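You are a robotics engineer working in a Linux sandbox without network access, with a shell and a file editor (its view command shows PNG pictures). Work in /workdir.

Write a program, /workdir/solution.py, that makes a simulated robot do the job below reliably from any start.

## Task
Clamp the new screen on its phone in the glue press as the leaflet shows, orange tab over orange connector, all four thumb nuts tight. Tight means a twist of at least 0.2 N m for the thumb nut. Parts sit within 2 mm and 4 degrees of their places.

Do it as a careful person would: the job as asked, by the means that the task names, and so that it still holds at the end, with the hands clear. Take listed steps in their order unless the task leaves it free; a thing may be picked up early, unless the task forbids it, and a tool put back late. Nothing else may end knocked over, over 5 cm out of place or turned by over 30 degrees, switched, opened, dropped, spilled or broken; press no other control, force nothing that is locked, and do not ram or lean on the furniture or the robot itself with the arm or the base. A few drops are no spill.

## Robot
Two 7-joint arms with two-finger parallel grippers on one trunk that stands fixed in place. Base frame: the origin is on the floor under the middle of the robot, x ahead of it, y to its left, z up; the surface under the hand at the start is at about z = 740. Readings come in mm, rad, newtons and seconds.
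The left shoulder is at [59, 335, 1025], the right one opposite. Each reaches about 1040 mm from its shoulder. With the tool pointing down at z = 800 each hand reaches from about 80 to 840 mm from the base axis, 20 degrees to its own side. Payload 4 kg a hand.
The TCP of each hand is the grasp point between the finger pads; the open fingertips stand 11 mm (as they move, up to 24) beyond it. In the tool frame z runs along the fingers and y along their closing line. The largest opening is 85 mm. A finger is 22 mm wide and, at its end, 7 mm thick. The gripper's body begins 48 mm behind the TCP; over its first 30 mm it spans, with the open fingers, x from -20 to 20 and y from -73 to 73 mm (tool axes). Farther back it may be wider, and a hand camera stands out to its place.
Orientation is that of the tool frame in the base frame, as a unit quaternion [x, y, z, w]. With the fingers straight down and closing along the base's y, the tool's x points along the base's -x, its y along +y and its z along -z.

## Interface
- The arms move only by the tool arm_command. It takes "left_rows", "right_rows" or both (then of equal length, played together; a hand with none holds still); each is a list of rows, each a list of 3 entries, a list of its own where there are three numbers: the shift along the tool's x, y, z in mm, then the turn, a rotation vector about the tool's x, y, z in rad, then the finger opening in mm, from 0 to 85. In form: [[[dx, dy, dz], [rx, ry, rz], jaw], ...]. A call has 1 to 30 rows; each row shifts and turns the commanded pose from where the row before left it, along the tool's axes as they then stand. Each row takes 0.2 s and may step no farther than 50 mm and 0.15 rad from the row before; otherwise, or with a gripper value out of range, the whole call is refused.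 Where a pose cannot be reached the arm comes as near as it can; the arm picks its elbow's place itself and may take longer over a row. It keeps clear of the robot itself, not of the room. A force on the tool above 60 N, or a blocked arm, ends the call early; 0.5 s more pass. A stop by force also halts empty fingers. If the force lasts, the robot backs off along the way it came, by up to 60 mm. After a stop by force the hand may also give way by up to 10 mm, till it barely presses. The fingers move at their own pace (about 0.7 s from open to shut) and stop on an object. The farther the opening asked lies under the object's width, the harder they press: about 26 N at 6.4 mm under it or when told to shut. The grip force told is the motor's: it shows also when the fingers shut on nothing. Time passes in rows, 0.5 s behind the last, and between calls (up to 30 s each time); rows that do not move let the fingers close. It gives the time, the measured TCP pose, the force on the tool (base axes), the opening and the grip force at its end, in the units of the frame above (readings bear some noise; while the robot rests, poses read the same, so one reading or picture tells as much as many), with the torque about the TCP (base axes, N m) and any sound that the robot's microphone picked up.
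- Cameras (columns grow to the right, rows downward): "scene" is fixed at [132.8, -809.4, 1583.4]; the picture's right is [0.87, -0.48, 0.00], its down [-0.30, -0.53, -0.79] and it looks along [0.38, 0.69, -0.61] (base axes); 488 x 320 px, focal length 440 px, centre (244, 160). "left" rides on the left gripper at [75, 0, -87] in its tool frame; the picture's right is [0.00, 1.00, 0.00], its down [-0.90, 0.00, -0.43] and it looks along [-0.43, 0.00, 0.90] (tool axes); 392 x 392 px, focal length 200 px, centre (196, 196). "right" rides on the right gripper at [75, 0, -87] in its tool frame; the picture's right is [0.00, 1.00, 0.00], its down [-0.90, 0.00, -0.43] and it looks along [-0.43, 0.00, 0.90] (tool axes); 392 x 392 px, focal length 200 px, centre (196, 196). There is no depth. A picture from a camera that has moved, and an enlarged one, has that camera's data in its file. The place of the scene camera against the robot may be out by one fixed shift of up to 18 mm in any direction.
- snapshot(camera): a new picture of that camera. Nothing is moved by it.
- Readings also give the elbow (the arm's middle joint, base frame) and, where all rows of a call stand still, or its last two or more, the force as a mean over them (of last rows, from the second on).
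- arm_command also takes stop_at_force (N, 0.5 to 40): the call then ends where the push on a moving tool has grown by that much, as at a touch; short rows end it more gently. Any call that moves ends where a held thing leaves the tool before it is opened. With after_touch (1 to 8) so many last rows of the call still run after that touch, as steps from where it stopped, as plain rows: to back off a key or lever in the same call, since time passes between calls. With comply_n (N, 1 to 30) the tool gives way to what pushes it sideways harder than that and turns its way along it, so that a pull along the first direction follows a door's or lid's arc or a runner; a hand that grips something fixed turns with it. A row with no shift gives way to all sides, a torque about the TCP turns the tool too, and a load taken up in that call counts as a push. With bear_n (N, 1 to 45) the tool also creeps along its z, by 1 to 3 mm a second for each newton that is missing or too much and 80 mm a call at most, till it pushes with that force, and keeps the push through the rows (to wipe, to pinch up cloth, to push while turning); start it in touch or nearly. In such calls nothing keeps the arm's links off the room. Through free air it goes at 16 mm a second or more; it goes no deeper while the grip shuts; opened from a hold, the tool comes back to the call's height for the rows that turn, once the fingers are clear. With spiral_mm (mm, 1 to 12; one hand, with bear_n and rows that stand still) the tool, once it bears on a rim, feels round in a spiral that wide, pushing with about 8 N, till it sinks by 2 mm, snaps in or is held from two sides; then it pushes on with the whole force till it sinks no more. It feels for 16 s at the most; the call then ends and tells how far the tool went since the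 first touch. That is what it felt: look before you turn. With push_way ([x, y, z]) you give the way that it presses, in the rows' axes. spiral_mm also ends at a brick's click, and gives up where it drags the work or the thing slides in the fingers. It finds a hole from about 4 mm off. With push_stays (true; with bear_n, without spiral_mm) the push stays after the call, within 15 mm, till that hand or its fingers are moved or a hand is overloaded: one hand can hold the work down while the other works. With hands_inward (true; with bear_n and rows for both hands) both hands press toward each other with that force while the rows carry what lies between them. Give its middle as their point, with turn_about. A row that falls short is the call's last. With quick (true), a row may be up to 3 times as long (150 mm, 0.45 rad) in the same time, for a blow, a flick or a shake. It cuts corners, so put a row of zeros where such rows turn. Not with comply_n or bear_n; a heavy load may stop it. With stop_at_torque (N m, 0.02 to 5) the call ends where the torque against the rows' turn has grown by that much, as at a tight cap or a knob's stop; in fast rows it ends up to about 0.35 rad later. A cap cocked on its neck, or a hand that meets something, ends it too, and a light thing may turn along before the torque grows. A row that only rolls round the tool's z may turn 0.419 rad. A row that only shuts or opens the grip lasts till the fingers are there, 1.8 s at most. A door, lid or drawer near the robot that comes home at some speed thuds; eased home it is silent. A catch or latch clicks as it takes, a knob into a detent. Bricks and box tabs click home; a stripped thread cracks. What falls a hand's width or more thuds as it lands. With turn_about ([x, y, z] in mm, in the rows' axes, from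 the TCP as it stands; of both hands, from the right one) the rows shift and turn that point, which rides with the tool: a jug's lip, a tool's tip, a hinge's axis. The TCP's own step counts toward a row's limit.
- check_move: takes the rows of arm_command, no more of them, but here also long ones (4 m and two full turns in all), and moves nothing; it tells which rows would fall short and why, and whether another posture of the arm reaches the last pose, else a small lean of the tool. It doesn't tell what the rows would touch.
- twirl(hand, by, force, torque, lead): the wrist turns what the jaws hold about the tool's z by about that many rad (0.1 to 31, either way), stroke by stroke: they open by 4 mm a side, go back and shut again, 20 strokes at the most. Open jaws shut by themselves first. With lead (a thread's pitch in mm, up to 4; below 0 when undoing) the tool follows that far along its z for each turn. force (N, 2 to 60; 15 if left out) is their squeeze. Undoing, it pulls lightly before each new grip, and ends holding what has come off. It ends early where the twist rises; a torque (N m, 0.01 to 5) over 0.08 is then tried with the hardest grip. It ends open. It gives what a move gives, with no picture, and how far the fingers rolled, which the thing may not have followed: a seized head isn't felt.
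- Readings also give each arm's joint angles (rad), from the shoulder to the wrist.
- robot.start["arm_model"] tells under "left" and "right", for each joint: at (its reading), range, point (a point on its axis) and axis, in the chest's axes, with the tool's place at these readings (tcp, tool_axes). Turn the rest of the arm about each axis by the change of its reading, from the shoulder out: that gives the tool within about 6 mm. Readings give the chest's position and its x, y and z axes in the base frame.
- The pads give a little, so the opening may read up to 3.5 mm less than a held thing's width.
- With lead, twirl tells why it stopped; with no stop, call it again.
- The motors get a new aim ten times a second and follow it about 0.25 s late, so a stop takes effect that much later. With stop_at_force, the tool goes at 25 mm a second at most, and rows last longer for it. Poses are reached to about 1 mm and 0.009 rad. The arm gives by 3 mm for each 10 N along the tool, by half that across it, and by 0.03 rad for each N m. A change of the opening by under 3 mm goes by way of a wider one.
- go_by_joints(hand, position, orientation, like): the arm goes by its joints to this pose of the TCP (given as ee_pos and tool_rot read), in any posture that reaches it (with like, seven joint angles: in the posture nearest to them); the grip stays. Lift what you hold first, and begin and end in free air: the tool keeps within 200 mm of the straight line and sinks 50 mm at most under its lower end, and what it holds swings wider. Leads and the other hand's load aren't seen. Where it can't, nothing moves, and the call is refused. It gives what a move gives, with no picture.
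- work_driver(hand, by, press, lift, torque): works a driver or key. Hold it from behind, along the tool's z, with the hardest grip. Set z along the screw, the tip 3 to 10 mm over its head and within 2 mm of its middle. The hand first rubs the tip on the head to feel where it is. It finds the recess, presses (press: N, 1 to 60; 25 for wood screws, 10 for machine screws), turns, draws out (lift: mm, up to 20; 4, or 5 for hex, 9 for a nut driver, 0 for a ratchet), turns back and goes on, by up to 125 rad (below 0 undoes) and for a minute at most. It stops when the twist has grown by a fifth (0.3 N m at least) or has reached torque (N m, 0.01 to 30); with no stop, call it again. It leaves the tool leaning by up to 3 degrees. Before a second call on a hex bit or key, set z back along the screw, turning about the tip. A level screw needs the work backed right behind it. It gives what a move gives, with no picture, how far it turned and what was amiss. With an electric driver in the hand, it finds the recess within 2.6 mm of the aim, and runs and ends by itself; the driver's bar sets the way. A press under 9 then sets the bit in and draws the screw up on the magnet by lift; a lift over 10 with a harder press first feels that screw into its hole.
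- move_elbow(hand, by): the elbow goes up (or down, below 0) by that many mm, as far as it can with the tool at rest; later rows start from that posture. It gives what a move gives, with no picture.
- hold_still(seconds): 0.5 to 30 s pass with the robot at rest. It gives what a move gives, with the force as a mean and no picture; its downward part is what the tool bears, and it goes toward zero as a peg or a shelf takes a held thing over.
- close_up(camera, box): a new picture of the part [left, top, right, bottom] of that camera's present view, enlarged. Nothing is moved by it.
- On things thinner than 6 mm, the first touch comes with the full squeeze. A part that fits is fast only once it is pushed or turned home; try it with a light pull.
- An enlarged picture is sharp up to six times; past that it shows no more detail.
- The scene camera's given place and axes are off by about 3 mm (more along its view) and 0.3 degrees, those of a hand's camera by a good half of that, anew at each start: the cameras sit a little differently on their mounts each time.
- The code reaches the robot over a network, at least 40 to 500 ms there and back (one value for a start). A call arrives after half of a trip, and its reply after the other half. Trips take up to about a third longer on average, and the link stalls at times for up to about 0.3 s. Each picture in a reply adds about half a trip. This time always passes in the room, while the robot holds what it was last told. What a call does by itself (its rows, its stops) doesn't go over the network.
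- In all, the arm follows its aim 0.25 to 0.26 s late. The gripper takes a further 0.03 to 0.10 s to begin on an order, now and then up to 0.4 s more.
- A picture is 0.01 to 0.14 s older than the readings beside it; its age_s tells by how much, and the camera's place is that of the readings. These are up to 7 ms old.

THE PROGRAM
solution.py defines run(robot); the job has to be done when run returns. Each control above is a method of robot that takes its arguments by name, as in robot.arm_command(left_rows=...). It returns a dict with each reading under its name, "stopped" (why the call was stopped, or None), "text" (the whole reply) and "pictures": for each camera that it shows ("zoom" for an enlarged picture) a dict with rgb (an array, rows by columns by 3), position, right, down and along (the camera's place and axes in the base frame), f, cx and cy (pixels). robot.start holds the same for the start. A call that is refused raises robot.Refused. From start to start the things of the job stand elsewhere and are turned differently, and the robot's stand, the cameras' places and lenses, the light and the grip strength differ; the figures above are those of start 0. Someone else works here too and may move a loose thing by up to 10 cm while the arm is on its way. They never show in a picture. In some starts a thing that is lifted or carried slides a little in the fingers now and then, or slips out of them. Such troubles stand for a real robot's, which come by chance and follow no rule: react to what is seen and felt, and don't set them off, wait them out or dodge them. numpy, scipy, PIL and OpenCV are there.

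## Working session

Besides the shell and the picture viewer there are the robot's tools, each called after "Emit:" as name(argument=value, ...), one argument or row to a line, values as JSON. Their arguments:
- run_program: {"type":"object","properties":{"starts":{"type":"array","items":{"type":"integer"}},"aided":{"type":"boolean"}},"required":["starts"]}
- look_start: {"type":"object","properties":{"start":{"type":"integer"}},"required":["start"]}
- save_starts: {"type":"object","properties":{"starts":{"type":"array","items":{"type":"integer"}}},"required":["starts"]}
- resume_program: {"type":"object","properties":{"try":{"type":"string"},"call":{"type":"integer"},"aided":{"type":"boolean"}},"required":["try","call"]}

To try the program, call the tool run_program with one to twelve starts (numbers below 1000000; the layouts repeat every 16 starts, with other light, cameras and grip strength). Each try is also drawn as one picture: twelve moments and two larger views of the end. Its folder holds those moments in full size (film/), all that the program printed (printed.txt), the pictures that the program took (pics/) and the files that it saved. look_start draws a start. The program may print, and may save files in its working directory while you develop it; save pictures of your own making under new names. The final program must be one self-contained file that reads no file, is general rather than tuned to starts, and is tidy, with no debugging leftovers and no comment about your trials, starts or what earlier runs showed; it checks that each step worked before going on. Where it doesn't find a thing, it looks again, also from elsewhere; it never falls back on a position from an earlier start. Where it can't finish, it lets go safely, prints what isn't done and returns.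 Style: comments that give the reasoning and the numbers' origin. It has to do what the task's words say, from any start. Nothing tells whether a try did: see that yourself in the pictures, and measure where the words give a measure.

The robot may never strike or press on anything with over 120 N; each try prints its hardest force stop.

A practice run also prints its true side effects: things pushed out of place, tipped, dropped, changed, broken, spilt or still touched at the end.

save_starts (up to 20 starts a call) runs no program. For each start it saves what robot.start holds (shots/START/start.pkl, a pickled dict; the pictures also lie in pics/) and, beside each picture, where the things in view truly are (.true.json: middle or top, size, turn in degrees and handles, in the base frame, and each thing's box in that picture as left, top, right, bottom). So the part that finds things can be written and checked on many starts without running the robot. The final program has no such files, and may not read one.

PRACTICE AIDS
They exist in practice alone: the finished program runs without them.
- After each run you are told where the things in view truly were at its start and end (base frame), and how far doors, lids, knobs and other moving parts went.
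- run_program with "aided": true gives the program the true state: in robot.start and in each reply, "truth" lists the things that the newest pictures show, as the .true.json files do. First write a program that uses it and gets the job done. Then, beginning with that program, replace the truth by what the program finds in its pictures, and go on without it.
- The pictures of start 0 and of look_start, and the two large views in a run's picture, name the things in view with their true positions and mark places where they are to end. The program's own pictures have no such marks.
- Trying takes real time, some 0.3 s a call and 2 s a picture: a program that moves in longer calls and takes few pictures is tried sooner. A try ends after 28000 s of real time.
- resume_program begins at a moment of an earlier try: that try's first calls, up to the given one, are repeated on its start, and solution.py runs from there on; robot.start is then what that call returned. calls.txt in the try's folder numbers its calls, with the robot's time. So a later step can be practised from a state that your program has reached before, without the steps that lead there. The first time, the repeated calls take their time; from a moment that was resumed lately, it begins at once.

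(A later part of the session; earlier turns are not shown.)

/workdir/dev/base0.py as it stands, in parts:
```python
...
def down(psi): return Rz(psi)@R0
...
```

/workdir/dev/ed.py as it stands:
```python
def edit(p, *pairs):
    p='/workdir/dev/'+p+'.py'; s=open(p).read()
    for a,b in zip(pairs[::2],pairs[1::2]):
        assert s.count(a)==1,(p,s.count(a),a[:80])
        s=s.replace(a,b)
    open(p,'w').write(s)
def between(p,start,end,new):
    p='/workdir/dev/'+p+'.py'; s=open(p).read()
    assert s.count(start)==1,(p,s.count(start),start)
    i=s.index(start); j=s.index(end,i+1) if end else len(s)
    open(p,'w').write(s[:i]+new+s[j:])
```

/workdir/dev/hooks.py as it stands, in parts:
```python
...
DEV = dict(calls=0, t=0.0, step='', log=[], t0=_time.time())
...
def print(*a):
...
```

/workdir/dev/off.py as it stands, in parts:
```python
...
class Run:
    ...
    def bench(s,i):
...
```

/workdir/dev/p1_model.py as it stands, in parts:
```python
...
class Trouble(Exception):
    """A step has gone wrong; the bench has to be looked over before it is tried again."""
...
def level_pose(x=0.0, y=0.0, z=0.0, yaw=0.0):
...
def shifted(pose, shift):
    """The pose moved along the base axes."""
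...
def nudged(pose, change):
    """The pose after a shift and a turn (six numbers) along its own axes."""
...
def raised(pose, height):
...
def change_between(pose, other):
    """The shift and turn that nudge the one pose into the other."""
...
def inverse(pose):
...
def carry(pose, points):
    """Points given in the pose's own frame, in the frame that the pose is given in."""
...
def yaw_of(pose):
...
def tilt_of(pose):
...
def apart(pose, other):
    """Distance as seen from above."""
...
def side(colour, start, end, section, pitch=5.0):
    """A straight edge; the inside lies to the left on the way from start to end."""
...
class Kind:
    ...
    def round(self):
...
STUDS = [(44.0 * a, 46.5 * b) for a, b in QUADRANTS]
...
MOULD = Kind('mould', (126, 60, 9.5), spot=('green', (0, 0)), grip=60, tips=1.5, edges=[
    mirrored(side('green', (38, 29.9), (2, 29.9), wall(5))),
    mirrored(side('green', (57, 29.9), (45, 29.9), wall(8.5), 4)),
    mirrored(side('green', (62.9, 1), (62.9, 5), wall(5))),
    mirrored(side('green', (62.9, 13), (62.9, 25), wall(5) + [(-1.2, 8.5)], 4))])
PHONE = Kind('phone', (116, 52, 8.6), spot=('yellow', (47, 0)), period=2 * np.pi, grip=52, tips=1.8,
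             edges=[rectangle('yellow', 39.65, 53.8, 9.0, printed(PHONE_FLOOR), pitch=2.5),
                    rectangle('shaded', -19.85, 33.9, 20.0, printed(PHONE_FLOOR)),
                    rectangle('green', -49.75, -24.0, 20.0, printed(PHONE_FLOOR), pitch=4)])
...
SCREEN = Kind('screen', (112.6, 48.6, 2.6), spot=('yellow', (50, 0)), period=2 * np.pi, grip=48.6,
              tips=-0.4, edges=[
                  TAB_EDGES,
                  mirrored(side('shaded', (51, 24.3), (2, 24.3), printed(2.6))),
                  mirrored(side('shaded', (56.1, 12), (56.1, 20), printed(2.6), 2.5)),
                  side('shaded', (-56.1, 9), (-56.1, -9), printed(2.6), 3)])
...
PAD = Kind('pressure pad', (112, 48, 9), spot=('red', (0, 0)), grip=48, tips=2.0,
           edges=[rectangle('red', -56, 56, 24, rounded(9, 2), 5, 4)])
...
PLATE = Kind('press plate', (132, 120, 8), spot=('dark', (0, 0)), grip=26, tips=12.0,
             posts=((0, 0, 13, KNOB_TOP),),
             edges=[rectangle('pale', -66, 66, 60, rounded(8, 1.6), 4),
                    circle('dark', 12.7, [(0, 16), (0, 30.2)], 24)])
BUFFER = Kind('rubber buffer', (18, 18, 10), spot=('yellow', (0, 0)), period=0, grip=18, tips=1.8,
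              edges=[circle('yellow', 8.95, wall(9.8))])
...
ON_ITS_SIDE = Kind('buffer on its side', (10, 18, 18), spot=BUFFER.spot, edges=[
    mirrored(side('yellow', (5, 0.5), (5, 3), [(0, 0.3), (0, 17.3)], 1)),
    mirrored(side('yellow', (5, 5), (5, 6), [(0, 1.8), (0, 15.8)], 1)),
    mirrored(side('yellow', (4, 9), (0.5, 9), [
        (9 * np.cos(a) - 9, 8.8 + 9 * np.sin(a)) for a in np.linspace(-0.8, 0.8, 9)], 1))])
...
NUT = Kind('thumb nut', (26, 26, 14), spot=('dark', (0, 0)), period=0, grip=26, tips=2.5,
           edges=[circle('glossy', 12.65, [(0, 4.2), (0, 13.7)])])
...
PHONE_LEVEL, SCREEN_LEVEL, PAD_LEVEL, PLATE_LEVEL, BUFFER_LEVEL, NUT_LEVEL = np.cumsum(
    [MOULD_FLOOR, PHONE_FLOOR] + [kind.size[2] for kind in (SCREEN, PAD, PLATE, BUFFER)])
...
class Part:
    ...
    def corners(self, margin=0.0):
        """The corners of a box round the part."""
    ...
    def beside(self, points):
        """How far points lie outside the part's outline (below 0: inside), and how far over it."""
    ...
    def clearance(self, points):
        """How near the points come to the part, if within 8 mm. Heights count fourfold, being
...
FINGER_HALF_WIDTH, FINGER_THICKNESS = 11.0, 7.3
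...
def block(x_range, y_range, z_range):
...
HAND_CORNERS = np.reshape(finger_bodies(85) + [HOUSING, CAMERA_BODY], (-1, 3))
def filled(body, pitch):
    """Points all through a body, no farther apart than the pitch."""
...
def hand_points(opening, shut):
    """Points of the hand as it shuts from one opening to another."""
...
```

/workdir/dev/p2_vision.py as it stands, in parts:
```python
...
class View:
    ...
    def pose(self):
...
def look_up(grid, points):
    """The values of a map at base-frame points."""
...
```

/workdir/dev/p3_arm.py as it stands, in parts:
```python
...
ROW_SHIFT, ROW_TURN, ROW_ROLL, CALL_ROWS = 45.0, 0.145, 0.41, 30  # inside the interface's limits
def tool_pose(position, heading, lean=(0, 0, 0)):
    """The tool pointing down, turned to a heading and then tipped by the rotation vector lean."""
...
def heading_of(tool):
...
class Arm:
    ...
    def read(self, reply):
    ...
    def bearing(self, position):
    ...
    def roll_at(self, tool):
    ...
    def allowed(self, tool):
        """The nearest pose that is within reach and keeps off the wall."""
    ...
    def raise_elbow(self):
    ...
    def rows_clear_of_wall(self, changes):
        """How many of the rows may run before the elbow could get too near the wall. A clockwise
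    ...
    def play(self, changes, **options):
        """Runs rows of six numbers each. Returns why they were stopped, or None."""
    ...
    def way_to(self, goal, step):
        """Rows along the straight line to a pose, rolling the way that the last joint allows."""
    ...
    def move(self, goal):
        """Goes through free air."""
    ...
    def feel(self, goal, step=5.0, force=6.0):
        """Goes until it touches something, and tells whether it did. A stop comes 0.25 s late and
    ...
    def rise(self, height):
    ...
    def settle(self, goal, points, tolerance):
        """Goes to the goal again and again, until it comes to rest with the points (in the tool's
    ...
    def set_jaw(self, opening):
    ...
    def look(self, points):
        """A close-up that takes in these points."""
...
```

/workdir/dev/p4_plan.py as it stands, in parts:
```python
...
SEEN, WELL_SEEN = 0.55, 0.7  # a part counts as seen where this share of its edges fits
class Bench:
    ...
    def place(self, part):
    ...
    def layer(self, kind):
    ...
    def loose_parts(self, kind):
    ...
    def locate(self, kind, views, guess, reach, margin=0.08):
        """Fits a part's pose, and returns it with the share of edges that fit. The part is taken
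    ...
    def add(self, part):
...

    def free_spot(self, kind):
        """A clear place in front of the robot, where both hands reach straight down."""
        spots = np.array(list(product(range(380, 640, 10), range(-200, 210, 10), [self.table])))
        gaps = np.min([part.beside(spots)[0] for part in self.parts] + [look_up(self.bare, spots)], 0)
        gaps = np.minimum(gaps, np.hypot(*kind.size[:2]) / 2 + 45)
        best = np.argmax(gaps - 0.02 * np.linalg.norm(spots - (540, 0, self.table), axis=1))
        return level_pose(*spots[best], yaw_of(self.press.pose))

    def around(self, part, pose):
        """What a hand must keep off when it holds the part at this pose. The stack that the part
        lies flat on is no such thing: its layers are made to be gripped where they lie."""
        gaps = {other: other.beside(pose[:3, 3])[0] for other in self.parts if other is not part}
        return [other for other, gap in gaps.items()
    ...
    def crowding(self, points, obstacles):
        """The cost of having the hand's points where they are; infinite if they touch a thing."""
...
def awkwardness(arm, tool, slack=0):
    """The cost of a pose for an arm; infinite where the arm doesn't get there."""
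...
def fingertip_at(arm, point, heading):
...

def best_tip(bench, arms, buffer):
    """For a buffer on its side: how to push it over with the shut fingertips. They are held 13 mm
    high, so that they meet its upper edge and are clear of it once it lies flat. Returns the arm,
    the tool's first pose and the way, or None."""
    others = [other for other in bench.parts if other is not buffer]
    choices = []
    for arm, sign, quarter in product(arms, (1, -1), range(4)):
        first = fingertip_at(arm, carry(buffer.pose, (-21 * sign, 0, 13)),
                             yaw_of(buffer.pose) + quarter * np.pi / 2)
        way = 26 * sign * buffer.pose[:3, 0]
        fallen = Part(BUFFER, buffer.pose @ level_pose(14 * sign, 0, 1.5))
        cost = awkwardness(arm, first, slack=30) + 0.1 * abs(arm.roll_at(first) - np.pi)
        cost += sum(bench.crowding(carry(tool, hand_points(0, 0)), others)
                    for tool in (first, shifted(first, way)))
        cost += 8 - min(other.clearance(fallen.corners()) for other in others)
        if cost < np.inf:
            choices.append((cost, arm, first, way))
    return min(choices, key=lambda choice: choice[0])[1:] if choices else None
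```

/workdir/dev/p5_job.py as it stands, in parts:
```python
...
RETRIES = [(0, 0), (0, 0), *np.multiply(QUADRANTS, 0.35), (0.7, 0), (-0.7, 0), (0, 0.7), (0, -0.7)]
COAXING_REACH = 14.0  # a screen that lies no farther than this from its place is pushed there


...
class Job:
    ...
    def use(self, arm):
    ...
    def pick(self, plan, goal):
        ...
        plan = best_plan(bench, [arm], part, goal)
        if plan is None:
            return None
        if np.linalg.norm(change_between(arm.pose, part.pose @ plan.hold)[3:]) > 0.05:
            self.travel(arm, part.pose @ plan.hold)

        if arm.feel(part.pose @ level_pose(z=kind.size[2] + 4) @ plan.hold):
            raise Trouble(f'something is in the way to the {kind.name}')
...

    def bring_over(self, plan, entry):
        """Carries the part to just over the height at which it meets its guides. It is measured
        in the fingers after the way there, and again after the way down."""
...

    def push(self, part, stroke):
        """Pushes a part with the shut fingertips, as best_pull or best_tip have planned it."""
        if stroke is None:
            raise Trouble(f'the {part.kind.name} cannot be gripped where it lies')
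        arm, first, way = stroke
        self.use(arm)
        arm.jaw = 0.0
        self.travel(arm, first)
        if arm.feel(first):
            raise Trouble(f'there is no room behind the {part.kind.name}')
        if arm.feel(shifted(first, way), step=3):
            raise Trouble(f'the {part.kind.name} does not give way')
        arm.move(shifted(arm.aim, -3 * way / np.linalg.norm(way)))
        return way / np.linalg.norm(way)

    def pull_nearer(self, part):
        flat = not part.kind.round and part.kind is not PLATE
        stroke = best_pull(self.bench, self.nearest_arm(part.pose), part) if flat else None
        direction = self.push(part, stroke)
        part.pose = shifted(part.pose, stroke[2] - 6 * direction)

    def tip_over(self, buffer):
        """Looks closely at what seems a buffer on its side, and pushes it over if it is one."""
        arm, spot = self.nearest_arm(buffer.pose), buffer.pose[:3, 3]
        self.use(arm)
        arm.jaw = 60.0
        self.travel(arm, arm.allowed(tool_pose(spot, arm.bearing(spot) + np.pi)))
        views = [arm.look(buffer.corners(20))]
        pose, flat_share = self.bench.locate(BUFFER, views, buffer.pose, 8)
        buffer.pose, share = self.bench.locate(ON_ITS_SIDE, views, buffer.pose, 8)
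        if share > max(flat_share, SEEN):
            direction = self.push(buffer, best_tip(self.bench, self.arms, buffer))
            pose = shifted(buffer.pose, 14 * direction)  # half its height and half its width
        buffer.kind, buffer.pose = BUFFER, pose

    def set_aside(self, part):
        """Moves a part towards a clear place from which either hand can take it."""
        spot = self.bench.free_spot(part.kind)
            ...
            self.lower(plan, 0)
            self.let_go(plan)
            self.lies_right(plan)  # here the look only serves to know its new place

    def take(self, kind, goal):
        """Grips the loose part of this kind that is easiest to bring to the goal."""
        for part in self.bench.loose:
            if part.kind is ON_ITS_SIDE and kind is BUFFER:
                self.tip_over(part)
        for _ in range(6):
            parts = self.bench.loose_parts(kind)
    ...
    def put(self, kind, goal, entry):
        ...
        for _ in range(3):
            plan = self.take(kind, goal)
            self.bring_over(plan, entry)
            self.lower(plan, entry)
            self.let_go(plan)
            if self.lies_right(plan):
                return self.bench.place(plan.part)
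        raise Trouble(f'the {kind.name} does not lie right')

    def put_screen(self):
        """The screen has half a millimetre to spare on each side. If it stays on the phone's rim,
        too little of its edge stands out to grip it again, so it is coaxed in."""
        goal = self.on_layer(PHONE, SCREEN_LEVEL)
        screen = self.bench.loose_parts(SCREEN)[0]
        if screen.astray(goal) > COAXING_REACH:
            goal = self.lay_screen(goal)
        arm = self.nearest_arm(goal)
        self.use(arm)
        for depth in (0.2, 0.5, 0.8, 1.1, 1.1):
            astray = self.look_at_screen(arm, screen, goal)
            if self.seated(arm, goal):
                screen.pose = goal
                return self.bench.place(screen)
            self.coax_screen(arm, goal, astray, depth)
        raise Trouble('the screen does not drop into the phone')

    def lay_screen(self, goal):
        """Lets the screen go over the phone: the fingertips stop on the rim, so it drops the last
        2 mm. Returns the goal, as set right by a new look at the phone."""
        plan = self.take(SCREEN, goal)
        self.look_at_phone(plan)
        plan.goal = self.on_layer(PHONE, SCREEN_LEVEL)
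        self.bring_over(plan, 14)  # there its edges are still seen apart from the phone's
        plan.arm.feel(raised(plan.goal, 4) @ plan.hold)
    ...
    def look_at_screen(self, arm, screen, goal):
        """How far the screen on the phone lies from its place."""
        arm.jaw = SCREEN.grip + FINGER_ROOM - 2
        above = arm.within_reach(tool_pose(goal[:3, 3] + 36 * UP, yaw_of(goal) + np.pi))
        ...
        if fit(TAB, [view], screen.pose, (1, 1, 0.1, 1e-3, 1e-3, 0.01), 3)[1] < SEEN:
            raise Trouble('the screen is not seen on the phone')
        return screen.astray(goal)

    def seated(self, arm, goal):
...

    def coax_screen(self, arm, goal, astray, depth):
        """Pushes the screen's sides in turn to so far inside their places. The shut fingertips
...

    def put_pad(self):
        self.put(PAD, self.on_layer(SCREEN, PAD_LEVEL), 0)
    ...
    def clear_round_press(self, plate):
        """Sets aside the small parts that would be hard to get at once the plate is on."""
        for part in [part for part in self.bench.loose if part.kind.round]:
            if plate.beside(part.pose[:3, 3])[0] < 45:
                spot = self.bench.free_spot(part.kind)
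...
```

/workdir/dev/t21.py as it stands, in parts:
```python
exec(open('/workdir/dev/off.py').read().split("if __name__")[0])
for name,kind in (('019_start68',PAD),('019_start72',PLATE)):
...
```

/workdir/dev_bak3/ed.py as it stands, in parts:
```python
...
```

```bash
cd /workdir; cat > /tmp/e1.py <<'E'
import sys; sys.path.insert(0,'/workdir/dev')
from ed import *
between('p4_plan','def best_tip(',None,'''def best_tip(bench, arms, buffer):
    """For a buffer on its side: how to push it over with the shut fingertips or, where there is no
    room for that, to roll it on. They are held 13 mm high, so that they meet its upper edge and
    are clear of it once it lies flat. Returns the arm, the tool's first pose and the way, or None."""
    others = bench.around(buffer, buffer.pose)
    choices = []
    for angle in yaw_of(bench.press.pose) + np.arange(16) * np.pi / 8:
        stroke = level_pose(*buffer.pose[:3, 3], angle)
        along, across, _ = stroke[:3, 0] @ buffer.pose[:3, :3]
        if abs(along) > 0.55:  # it lands half its height and half its width farther on
            way, cost = 32 * stroke[:3, 0], 3 * (1 - abs(along))
            after = Part(BUFFER, buffer.pose @ level_pose(14 * np.sign(along), 0, 1.5))
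        else:
            after = Part(BUFFER, buffer.pose @ level_pose(0, 45 * np.sign(across), 1.5))
            way = 55 * stroke[:3, 0]
            cost = 20 + 3 * abs(along) - apart(after.pose, bench.press.pose) / 20
        room = min([8] + [other.clearance(after.corners(-2)) for other in others])
        for arm, aside, quarter in product(arms, (0, -6, 6), range(4)) if room > 0 else ():
            first = fingertip_at(arm, carry(stroke, (-24, aside, 13)), angle + quarter * np.pi / 2)
            total = cost - room / 2 + abs(aside) / 6 + awkwardness(arm, first, slack=30)
            total += 0.1 * abs(arm.roll_at(first) - np.pi)
            for share in (0, 0.5, 1) if total < np.inf else ():
                total += bench.crowding(carry(shifted(first, share * way), hand_points(0, 0)), others)
            if total < np.inf:
                choices.append((total, arm, first, way))
    return min(choices, key=lambda choice: choice[0])[1:] if choices else None


''')
between('p4_plan','    def free_spot(self, kind):','    def around(','''    def free_spot(self, kind):
        """A clear place in front of the robot, where both hands reach straight down."""
        x, y = np.array(kind.size[:2]) / 2
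        turn = level_pose(z=self.table, yaw=yaw_of(self.press.pose))
        spots = np.array(list(product(range(380, 670, 10), range(-230, 240, 10), [0])))
        covered = spots[:, None] + carry(turn, filled(block((-x, x), (-y, y), (0, 0)), 15))
        gaps = [part.beside(covered)[0] for part in self.parts] + [look_up(self.bare, covered)]
        gaps = np.minimum(np.min(gaps, (0, 2)), 45)  # so much leaves room for the fingers
        best = np.argmax(gaps - 0.02 * np.linalg.norm(spots - (540, 0, 0), axis=1))
        return shifted(turn, spots[best])

''')
between('p5_job','    def push(self, part, stroke):','    def set_aside(','''    def push(self, part, stroke):
        """Pushes a part with the shut fingertips, as best_pull or best_tip have planned it. The
        bench is then looked over, as a pushed part may go its own way."""
        if stroke is None:
            raise Trouble(f'the {part.kind.name} cannot be gripped where it lies')
        arm, first, way = stroke
        self.use(arm)
        arm.jaw = 0.0
        self.travel(arm, first)
        if arm.feel(first):
            raise Trouble(f'there is no room behind the {part.kind.name}')
        arm.feel(shifted(first, way), step=3)
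        arm.move(shifted(arm.aim, -3 * way / np.linalg.norm(way)))
        self.look_again()

    def tip_over_buffers(self):
        """Looks closely at all that seems a buffer on its side, and pushes it over if it is one."""
        for _ in range(8):
            buffer = next((part for part in self.bench.loose if part.kind is ON_ITS_SIDE), None)
            if buffer is None:
                return
            arm, spot = self.nearest_arm(buffer.pose), buffer.pose[:3, 3]
            self.use(arm)
            arm.jaw = 60.0
            # The camera is turned away from the press, so that it sees under the plate's edge.
            away = np.arctan2(*(self.bench.press.pose[:3, 3] - spot)[1::-1])
            roll = np.clip((away - arm.bearing(spot)) % (2 * np.pi), 1.0, 5.3)
            self.travel(arm, arm.allowed(tool_pose(spot, arm.bearing(spot) + roll)))
            views = [arm.look(buffer.corners(20))]
            flat, flat_share = self.bench.locate(BUFFER, views, buffer.pose, 8)
            buffer.pose, share = self.bench.locate(ON_ITS_SIDE, views, buffer.pose, 8)
            if share > max(flat_share, SEEN):
                self.push(buffer, best_tip(self.bench, self.arms, buffer))
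            else:
                buffer.kind, buffer.pose = BUFFER, flat

''')
edit('p5_job','''        if plan is None:
            return self.pull_nearer(part)
        plan = self.pick(plan, spot)
''','''        if plan is None:
            flat = not part.kind.round and part.kind is not PLATE
            arm = self.nearest_arm(part.pose)
            return self.push(part, best_pull(self.bench, arm, part) if flat else None)
        plan = self.pick(plan, spot)
''','''        for part in self.bench.loose:
            if part.kind is ON_ITS_SIDE and kind is BUFFER:
                self.tip_over(part)
''','''        if kind is BUFFER:
            self.tip_over_buffers()
''','''        for part in [part for part in self.bench.loose if part.kind.round]:
''','''        self.tip_over_buffers()
        for part in [part for part in self.bench.loose if part.kind.round]:
''','''            plan = self.take(kind, goal)
            self.bring_over(plan, entry)
            self.lower(plan, entry)
''','''            plan = self.take(kind, goal)
            if kind in (MOULD, PHONE, PAD):
                self.go_round_studs(plan)
            self.bring_over(plan, entry)
            self.lower(plan, entry)
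''','''        plan = self.take(SCREEN, goal)
        self.look_at_phone(plan)
''','''        plan = self.take(SCREEN, goal)
        self.go_round_studs(plan)
        self.look_at_phone(plan)
''','''    def bring_over(self, plan, entry):
''','''    def go_round_studs(self, plan):
        """Carries a layer to an end of the press, from where its way runs between the studs: what
        falls on a stud may come to stand on edge or be flung over."""
        arm, start = plan.arm, plan.part.pose[:3, 3]
        if self.bench.press.beside(start)[0] < 0:
            return
        clear = STUDS[0][0] + plan.part.kind.size[0] / 2 + 8
        along, across, _ = carry(inverse(plan.goal), start)
        if abs(along) > clear:
            spots = [(np.sign(along) * clear, 0)]
        else:  # round the corner on the arm's own side
            end = clear * arm.side * np.sign(plan.goal[1, 0])
            spots = [(end, across), (end, 0)]
        for spot in spots:
            tool = plan.goal @ level_pose(*spot) @ plan.hold
            if (awkwardness(arm, tool, slack=12) < np.inf
                    and look_up(self.bench.room, carry(tool, HAND_CORNERS)).min() > 0):
                self.travel(arm, tool, hang=plan.hold[2, 3] + 14)

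    def bring_over(self, plan, entry):
''')
between('p5_job','    def put_screen(self):','    def lay_screen(','''    def put_screen(self):
        """The screen has half a millimetre to spare on each side. If it stays on the phone's rim,
        too little of its edge stands out to grip it again, so it is coaxed in."""
        goal = self.on_layer(PHONE, SCREEN_LEVEL)
        screen = self.bench.loose_parts(SCREEN)[0]
        on_phone = self.bench.layer(PHONE).beside(screen.pose[:3, 3])[0] < 0
        if not on_phone or abs(change_between(goal, screen.pose)[5]) > 0.5:
            screen, goal = self.lay_screen(goal)
        arm = self.nearest_arm(goal)
        self.use(arm)
        for depth in (0.2, 0.5, 0.8, 1.1, 1.1, 1.1):
            self.look_at_screen(arm, screen, goal)
            if screen.astray(goal) < 2 and self.seated(arm, goal):
                screen.pose = goal
                return self.bench.place(screen)
            self.coax_screen(arm, screen, goal, depth)
        raise Trouble('the screen does not drop into the phone')

''')
edit('p5_job','''        2 mm. Returns the goal, as set right by a new look at the phone."""''','''        2 mm. Returns it, and the goal as set right by a new look at the phone."""''',
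'''        self.let_go(plan)
        return plan.goal
''','''        self.let_go(plan)
        return plan.part, plan.goal
''','''        """How far the screen on the phone lies from its place."""
''','','''            raise Trouble('the screen is not seen on the phone')
        return screen.astray(goal)
''','''            raise Trouble('the screen is not seen on the phone')
''','''COAXING_REACH = 14.0  # a screen that lies no farther than this from its place is pushed there
''','')
between('p5_job','    def coax_screen(','    def put_pad(','''    def coax_screen(self, arm, screen, goal, depth):
        """Pushes the screen's sides in turn to so far inside their places. The shut fingertips
        are held just higher than a seated screen, so they meet only an edge on the rim."""
        arm.set_jaw(0)
        touching = np.add(np.divide(SCREEN.size[:2], 2), (FINGER_HALF_WIDTH, FINGER_THICKNESS))
        astray = screen.astray(goal)
        along, across, _ = carry(inverse(goal), screen.pose[:3, 3])
        if abs(along) > 8:  # first it is slid lengthwise over the phone
            pushes, depth = [((0, across), (np.sign(along), 0))], -3
            screen.pose = shifted(screen.pose, (3 * np.sign(along) - along) * goal[:3, 0])
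        else:  # the long sides are pushed near their middles, as studs stand beside their ends
            pushes = [((x, 0), (0, y)) for y in (1, -1) for x in (20, -20)]
            pushes += [((0, 0), (x, 0)) for x in (1, -1)]
            screen.pose = goal
        for start, outward in pushes:
            spots = [(*(start + outward * (touching + gap)), SCREEN.size[2] + 0.1)
                     for gap in (astray + 2.5, -depth)]
            outside, inside = [fingertip_at(arm, spot, yaw_of(goal) + np.pi)
                               for spot in carry(goal, spots)]
            if not arm.feel(raised(outside, 7)) and not arm.feel(outside, step=2, force=3):
                arm.settle(outside, [(0, 0, 0)], 0.3)
                arm.feel(inside, step=1.5, force=3)
            arm.rise(7)

''')
E
python3 /tmp/e1.py; python3 dev/build.py final; cat dev/t21.py | head -40
```

```text
2055 lines
exec(open('/workdir/dev/off.py').read().split("if __name__")[0])
for name,kind in (('019_start68',PAD),('019_start72',PLATE)):
    r=Run(name); step=max(r.states); b=r.bench(step); c0=r.states[step]['calls']
    ns=sorted(n for n in r.d['views'] if n>c0 and abs(r.d['views'][n]['stated'][2,3]-1040)<8)[:12]
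    for g in (ns[:6],ns[6:]):
        views=b.best_views([r.view(n) for n in g],b.press); b.loose=[]; t=time.time()
        b.find_on_press(kind,views)
        print(name,round(time.time()-t),'s',[(show(p.pose),fit(kind,views,p.pose,ANY_POSE,2)[1]) for p in b.loose])
```

```bash
cd /workdir; cat > /tmp/e2.py <<'E'
import sys; sys.path.insert(0,'/workdir/dev')
from ed import *
edit('p5_job','''        if not on_phone or abs(change_between(goal, screen.pose)[5]) > 0.5:
''','''        if not on_phone or tilt_of(screen.pose) > 0.15 or screen.pose[:3, 0] @ goal[:3, 0] < 0.9:
''','screen.astray(goal) < 2 and','screen.astray(goal) < 4 and','''            away = np.arctan2(*(self.bench.press.pose[:3, 3] - spot)[1::-1])
            roll = np.clip((away - arm.bearing(spot)) % (2 * np.pi), 1.0, 5.3)
''','''            dx, dy, _ = self.bench.press.pose[:3, 3] - spot
            roll = np.clip((np.arctan2(dy, dx) - arm.bearing(spot)) % (2 * np.pi), 1.0, 5.3)
''')
E
python3 /tmp/e2.py
cat > dev/t23.py <<'E'
exec(open('/workdir/dev/off.py').read().split("if __name__")[0])
def arms(wall=560):
    out=[]
    for n in ('left','right'):
        a=Arm.__new__(Arm); a.name=n; a.side=1 if n=='left' else -1; a.shoulder=np.array([60,330*a.side,1025.]); a.wall=wall if n=='left' else np.inf; a.roll=np.pi; out.append(a)
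    return out
A=arms()
for name,rel,yaw in (('026_start74',(-37,-72,0),64),('026_start74',(-37,-72,0),46),('026_start79',(-9,-73,0),-5),('026_start85',(25,94,-12),91),('026_start85',(71,10,-12),0),('026_start85',(75,10,-12),90),('026_start85',(75,10,-12),40),('026_start85',(-175,10,-12),40),('026_start85',(20,0,32.4),40)):
    r=Run(name); b=r.bench(max(r.states)); p=Part(ON_ITS_SIDE,level_pose(*(b.press.pose[:3,3]+rel),np.radians(yaw)))
    t=time.time(); s=best_tip(b,A,p)
    print(name,rel,yaw,round(time.time()-t,1),'s',s and (s[0].name,(s[1][:3,3]-b.press.pose[:3,3]).round(),round(np.degrees(heading_of(s[1]))),s[2].round()))
for name in ('026_start74','026_start76','026_start83','026_start75'):
    r=Run(name); b=r.bench(6)
    for k in (PLATE,MOULD,NUT):
        if k is PLATE: pl=b.loose_parts(PLATE)[0]
        t=time.time(); s=b.free_spot(k); q=Part(k,s)
        print(name,k.name,round(time.time()-t,2),s[:3,3],'gap',min(q.beside(o.corners())[0].min() for o in b.parts).round(), 'plate was',pl.pose[:2,3])
E
python3 dev/t23.py
```

```text
026_start74 (-37, -72, 0) 64 3.0 s None
026_start74 (-37, -72, 0) 46 3.0 s None
026_start79 (-9, -73, 0) -5 2.1 s ('left', array([-33., -79.,  37.]), 180, array([32., -0.,  0.]))
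026_start85 (25, 94, -12) 91 2.3 s ('left', array([ 1., 94., 25.]), 90, array([55.,  0.,  0.]))
026_start85 (71, 10, -12) 0 1.1 s None
026_start85 (75, 10, -12) 90 2.1 s ('left', array([77., 35., 27.]), -180, array([  0., -32.,   0.]))
026_start85 (75, 10, -12) 40 2.4 s None
026_start85 (-175, 10, -12) 40 0.7 s ('left', array([-153.,   19.,   25.]), -157, array([-30., -12.,   0.]))
026_start85 (20, 0, 32.4) 40 0.9 s ('right', array([31., 14., 72.]), -135, array([-23., -23.,   0.]))
026_start74 press plate 0.17 [ 470.   -130.    739.71] gap 10.0 plate was [ 694.67 -197.46]
026_start74 mould 0.1 [ 490.   -140.    739.71] gap 23.0 plate was [ 694.67 -197.46]
026_start74 thumb nut 0.02 [ 480.   -120.    739.71] gap 53.0 plate was [ 694.67 -197.46]
026_start76 press plate 0.18 [ 510.   -210.    739.94] gap 7.0 plate was [ 800.11 -251.69]
026_start76 mould 0.1 [ 660.   -190.    739.94] gap 27.0 plate was [ 800.11 -251.69]
026_start76 thumb nut 0.02 [520.   100.   739.94] gap 49.0 plate was [ 800.11 -251.69]
026_start83 press plate 0.19 [480.    40.   739.73] gap 17.0 plate was [ 723.07 -199.9 ]
026_start83 mould 0.1 [460.    20.   739.73] gap 32.0 plate was [ 723.07 -199.9 ]
026_start83 thumb nut 0.02 [500.    20.   739.73] gap 48.0 plate was [ 723.07 -199.9 ]
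026_start75 press plate 0.24 [490.     0.   739.86] gap 10.0 plate was [ 666.18 -182.15]
026_start75 mould 0.14 [490.   130.   739.86] gap 13.0 plate was [ 666.18 -182.15]
026_start75 thumb nut 0.03 [490.    90.   739.86] gap 54.0 plate was [ 666.18 -182.15]
```

```bash
cd /workdir; cat > /tmp/e2.py <<'E'
import sys; sys.path.insert(0,'/workdir/dev')
from ed import *
edit('p4_plan','''            after = Part(BUFFER, buffer.pose @ level_pose(0, 45 * np.sign(across), 1.5))
''','''            after = Part(ON_ITS_SIDE, buffer.pose @ level_pose(0, 45 * np.sign(across), 1.5))
''')
E
python3 /tmp/e2.py
python3 - <<'E'
s=open('/workdir/dev/t23.py').read()
s=s.replace("    t=time.time(); s=best_tip","    print('   near',[(o.kind.name,(o.pose[:3,3]-b.press.pose[:3,3]).round()) for o in b.loose if apart(o.pose,p.pose)<60]); b.loose=[o for o in b.loose if apart(o.pose,p.pose)>20]\n    t=time.time(); s=best_tip")
s=s[:s.index("for name in ('026_start74','026_start76'")]
open('/workdir/dev/t23.py','w').write(s)
E
python3 dev/t23.py
```

```text
   near [('rubber buffer', array([-37., -71.,   0.]))]
026_start74 (-37, -72, 0) 64 2.3 s None
   near [('rubber buffer', array([-37., -71.,   0.]))]
026_start74 (-37, -72, 0) 46 2.0 s None
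   near []
026_start79 (-9, -73, 0) -5 1.4 s ('left', array([-33., -79.,  37.]), 180, array([32., -0.,  0.]))
   near []
026_start85 (25, 94, -12) 91 2.3 s ('left', array([ 1., 94., 25.]), 90, array([55.,  0.,  0.]))
   near []
026_start85 (71, 10, -12) 0 2.1 s None
   near [('rubber buffer', array([134.,   0., -12.]))]
026_start85 (75, 10, -12) 90 2.6 s ('left', array([77., 35., 27.]), -180, array([  0., -32.,   0.]))
   near [('rubber buffer', array([134.,   0., -12.]))]
026_start85 (75, 10, -12) 40 1.6 s None
   near []
026_start85 (-175, 10, -12) 40 1.0 s ('left', array([-153.,   19.,   25.]), -157, array([-30., -12.,   0.]))
   near []
026_start85 (20, 0, 32.4) 40 1.2 s ('right', array([31., 14., 72.]), -135, array([-23., -23.,   0.]))
```

```bash
cd /workdir; cat > dev/t24.py <<'E'
exec(open('/workdir/dev/t23.py').read().split("for name,rel")[0])
for name,rel,yaw in (('026_start74',(-37,-72,0),46),('026_start85',(71,10,-12),0),('026_start85',(75,10,-12),40)):
    r=Run(name); b=r.bench(max(r.states)); buffer=Part(ON_ITS_SIDE,level_pose(*(b.press.pose[:3,3]+rel),np.radians(yaw)))
    b.loose=[o for o in b.loose if apart(o.pose,buffer.pose)>20]; others=b.around(buffer,buffer.pose)
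    print(name,b.press.pose[:3,3],[(o.kind.name,(o.pose[:3,3]-b.press.pose[:3,3]).round()) for o in others])
    for angle in yaw_of(b.press.pose)+np.arange(4)*np.pi/2:
        stroke=level_pose(*buffer.pose[:3,3],angle); along,across,_=stroke[:3,0]@buffer.pose[:3,:3]
        after=Part(BUFFER,buffer.pose@level_pose(14*np.sign(along),0,1.5)) if abs(along)>.55 else Part(ON_ITS_SIDE,buffer.pose@level_pose(0,45*np.sign(across),1.5))
        print(' dir',stroke[:2,0].round(),round(along,2),'room',min([8]+[o.clearance(after.corners(-2)) for o in others]))
        for aside in (-6,6):
          for q in (0,1,2,3):
            first=fingertip_at(A[0],carry(stroke,(-24,aside,13)),angle+q*np.pi/2)
            g=[(min(o.clearance(carry(shifted(first,s*32*stroke[:3,0]),hand_points(0,0))) for s in (0,.5,1)),o.kind.name) for o in others]
            if min(g)[0]>-6: print('    ',aside,q,round(awkwardness(A[0],first,30),1),round(min(g)[0],1),min(g)[1])
E
python3 dev/t24.py
```

```text
026_start74 [625.04  50.2  751.71] [('press', array([0., 0., 0.])), ('thumb nut', array([-131.,  -92.,  -12.])), ('mould', array([-0.,  0.,  0.])), ('phone', array([-1., -1.,  5.])), ('screen', array([-1., -1., 13.])), ('pressure pad', array([-1., -0., 16.])), ('press plate', array([ 1.,  0., 25.])), ('rubber buffer', array([ 46., -44.,  33.]))]
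 dir [-0. -1.] -0.72 room 5.998938333973001
 dir [ 1. -0.] 0.69 room -13.80234598732924
     -6 0 0.1 0.1 press plate
     -6 1 0.1 -1.4 press plate
     -6 2 0.1 0.1 press plate
     -6 3 0.1 -1.4 press plate
 dir [0. 1.] 0.72 room -13.80234598732924
 dir [-1.  0.] -0.69 room 5.998938333973001
     6 0 0.1 0.1 press plate
     6 1 0.1 -1.4 press plate
     6 2 0.1 0.1 press plate
     6 3 0.1 -1.4 press plate
026_start85 [725.1   49.92 751.73] [('press', array([0., 0., 0.])), ('rubber buffer', array([134.,   0., -12.])), ('mould', array([-0.,  0.,  0.])), ('phone', array([-0.,  0.,  5.])), ('screen', array([-0.,  0., 13.])), ('pressure pad', array([-1.,  1., 16.])), ('press plate', array([-1., -1., 25.]))]
 dir [ 0. -1.] 0.0 room 2.984600369456416
     6 0 -0.0 -3.9 press plate
     6 1 inf -0.2 press plate
     6 2 -0.0 -3.9 press plate
     6 3 -0.0 -0.2 press plate
 dir [1. 0.] 1.0 room 8
 dir [-0.  1.] -0.0 room 3.017578339228635
     -6 1 -0.1 -2.1 press plate
     -6 3 inf -2.1 press plate
 dir [-1. -0.] -1.0 room -14.998909437270072
026_start85 [725.1   49.92 751.73] [('press', array([0., 0., 0.])), ('rubber buffer', array([134.,   0., -12.])), ('mould', array([-0.,  0.,  0.])), ('phone', array([-0.,  0.,  5.])), ('screen', array([-0.,  0., 13.])), ('pressure pad', array([-1.,  1., 16.])), ('press plate', array([-1., -1., 25.]))]
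 dir [ 0. -1.] -0.64 room -10.585772645932025
     6 0 -0.1 -3.6 press plate
     6 1 inf 2.8 press plate
     6 2 -0.1 -3.6 press plate
     6 3 -0.1 2.8 press plate
 dir [1. 0.] 0.77 room 8
 dir [-0.  1.] 0.64 room 8
     -6 0 -0.1 -4.9 press plate
     -6 1 -0.1 0.7 press
     -6 2 -0.1 -4.9 press plate
     -6 3 inf 0.7 press
 dir [-1. -0.] -0.77 room -10.585772645932025
```

```bash
cd /workdir; python3 - <<'E'
import sys; sys.path.insert(0,'/workdir/dev')
from ed import *
edit('p4_plan','(0, -6, 6), range(4)) if room > 0','(0, -5, 5, -9, 9), range(4)) if room > 0')
E
python3 dev/t23.py | grep -v near
cat > dev/x9.py <<'E'

# ---- experiment: parts are let fall on their way, to exercise the recovery
X6 = dict(rng=None, seen={})
def _want(self, plan):
    if X6['rng'] is None: X6['rng'] = np.random.default_rng(int(abs(self.bench.press.pose[0, 3]) * 1000))
    key = DEV['step']; first = key not in X6['seen']; X6['seen'][key] = 1
    return first and X6['rng'].random() < X8P.get(plan.part.kind.name, 0)
_round = Job.go_round_studs
def go_round_studs(self, plan):
    _round(self, plan)
    if not _want(self, plan): return
    arm, kind, rng = plan.arm, plan.part.kind, X6['rng']
    goal = plan.goal @ plan.hold; height = self.bench.top + plan.hold[2, 3] + 14
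    arm.rise(max(height - arm.pose[2, 3], 1))
    goal = raised(goal, max(height - goal[2, 3], 0))
    rows = arm.way_to(goal, 5); d = apart(arm.pose, goal); short = rng.uniform(5, 55 if kind is SCREEN else 95)
    k = int(len(rows) * max(1 - short / d, 0)); t = arm.aim
    for c in rows[:k]: t = nudged(t, c)
    arm.move(t); arm.set_jaw(kind.grip + 8); self.carrying = None
    raise Trouble(f'DROP {apart(arm.pose, goal):.0f} short')
Job.go_round_studs = go_round_studs
_bring = Job.bring_over
def bring_over(self, plan, entry):
    arm, kind = plan.arm, plan.part.kind
    if not kind.round or not entry or not _want(self, plan): return _bring(self, plan, entry)
    rng = X6['rng']
    goal = plan.goal @ plan.hold; height = self.bench.top + plan.hold[2, 3] + 14
    arm.rise(max(height - arm.pose[2, 3], 1))
    goal = raised(goal, max(height - goal[2, 3], 0))
    rows = arm.way_to(goal, ROW_SHIFT)
    if arm.rows_clear_of_wall(rows) < len(rows): arm.raise_elbow(); rows = arm.way_to(goal, ROW_SHIFT)
    k = rng.integers(max(len(rows) - 2, 1)); arm.play(rows[:max(k - 8, 0)]); part = rows[max(k - 8, 0):k + 3]; k -= max(k - 8, 0)
    rep = self.robot.arm_command(**{arm.name + '_rows': [[c[:3].tolist(), c[3:].tolist(), arm.jaw if i < k else kind.grip + 6] for i, c in enumerate(part)]})
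    arm.read(rep); arm.aim = arm.pose; arm.jaw = kind.grip + 6
    self.carrying = None
    raise Trouble(f'DROP near {(arm.pose[:2, 3]-self.bench.press.pose[:2,3]).round()}')
Job.bring_over = bring_over
_again = Job.look_again
def look_again(self):
    _again(self)
    for p in self.bench.loose:
        if (tilt_of(p.pose) > 0.05 and not p.kind.round) or (p.kind is ON_ITS_SIDE and self.bench.layer(PLATE)) or p.pose[2, 3] > 760: print(f'  {p.kind.name[:12]} {(p.pose[:3,3]-self.bench.press.pose[:3,3]).round()} y{np.degrees(yaw_of(p.pose)):.0f} t{np.degrees(p.pose[2,:2]).round()}')
Job.look_again = look_again
_push = Job.push
def push(self, part, stroke):
    print(f'  push {part.kind.name[:6]} {(part.pose[:3,3]-self.bench.press.pose[:3,3]).round()} y{np.degrees(yaw_of(part.pose)):.0f} {stroke and stroke[2][:2].round()}')
    return _push(self, part, stroke)
Job.push = push
_attempt = Job.attempt
def attempt(self, name, step):
    n = [0]
    def counted():
        n[0] += 1
        if n[0] > 4: raise KeyError('given up')
        return step()
    return _attempt(self, name, counted)
Job.attempt = attempt
X8P = {'mould': 0.7, 'phone': 0.3, 'screen': 0.7, 'pressure pad': 0.5, 'rubber buffer': 0.6}
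E
python3 dev/build.py dev until=10 extra=dev/x9.py
```

```text
026_start74 (-37, -72, 0) 64 3.0 s ('right', array([-13., -81.,  37.]), 180, array([-55.,   0.,   0.]))
026_start74 (-37, -72, 0) 46 3.7 s ('right', array([-13., -81.,  37.]), 180, array([-32.,   0.,   0.]))
026_start79 (-9, -73, 0) -5 2.1 s ('left', array([-33., -82.,  37.]), 180, array([32., -0.,  0.]))
026_start85 (25, 94, -12) 91 4.1 s ('left', array([ 1., 94., 25.]), 90, array([55.,  0.,  0.]))
026_start85 (71, 10, -12) 0 3.7 s ('left', array([76., 35., 27.]), -180, array([  0., -55.,   0.]))
026_start85 (75, 10, -12) 90 7.4 s ('left', array([80., 35., 27.]), -180, array([  0., -32.,   0.]))
026_start85 (75, 10, -12) 40 3.0 s ('left', array([ 79., -12.,  27.]), -180, array([-0., 32.,  0.]))
026_start85 (-175, 10, -12) 40 1.0 s ('left', array([-153.,   19.,   25.]), -157, array([-30., -12.,   0.]))
026_start85 (20, 0, 32.4) 40 1.6 s ('right', array([31., 14., 72.]), -135, array([-23., -23.,   0.]))
2227 lines
```

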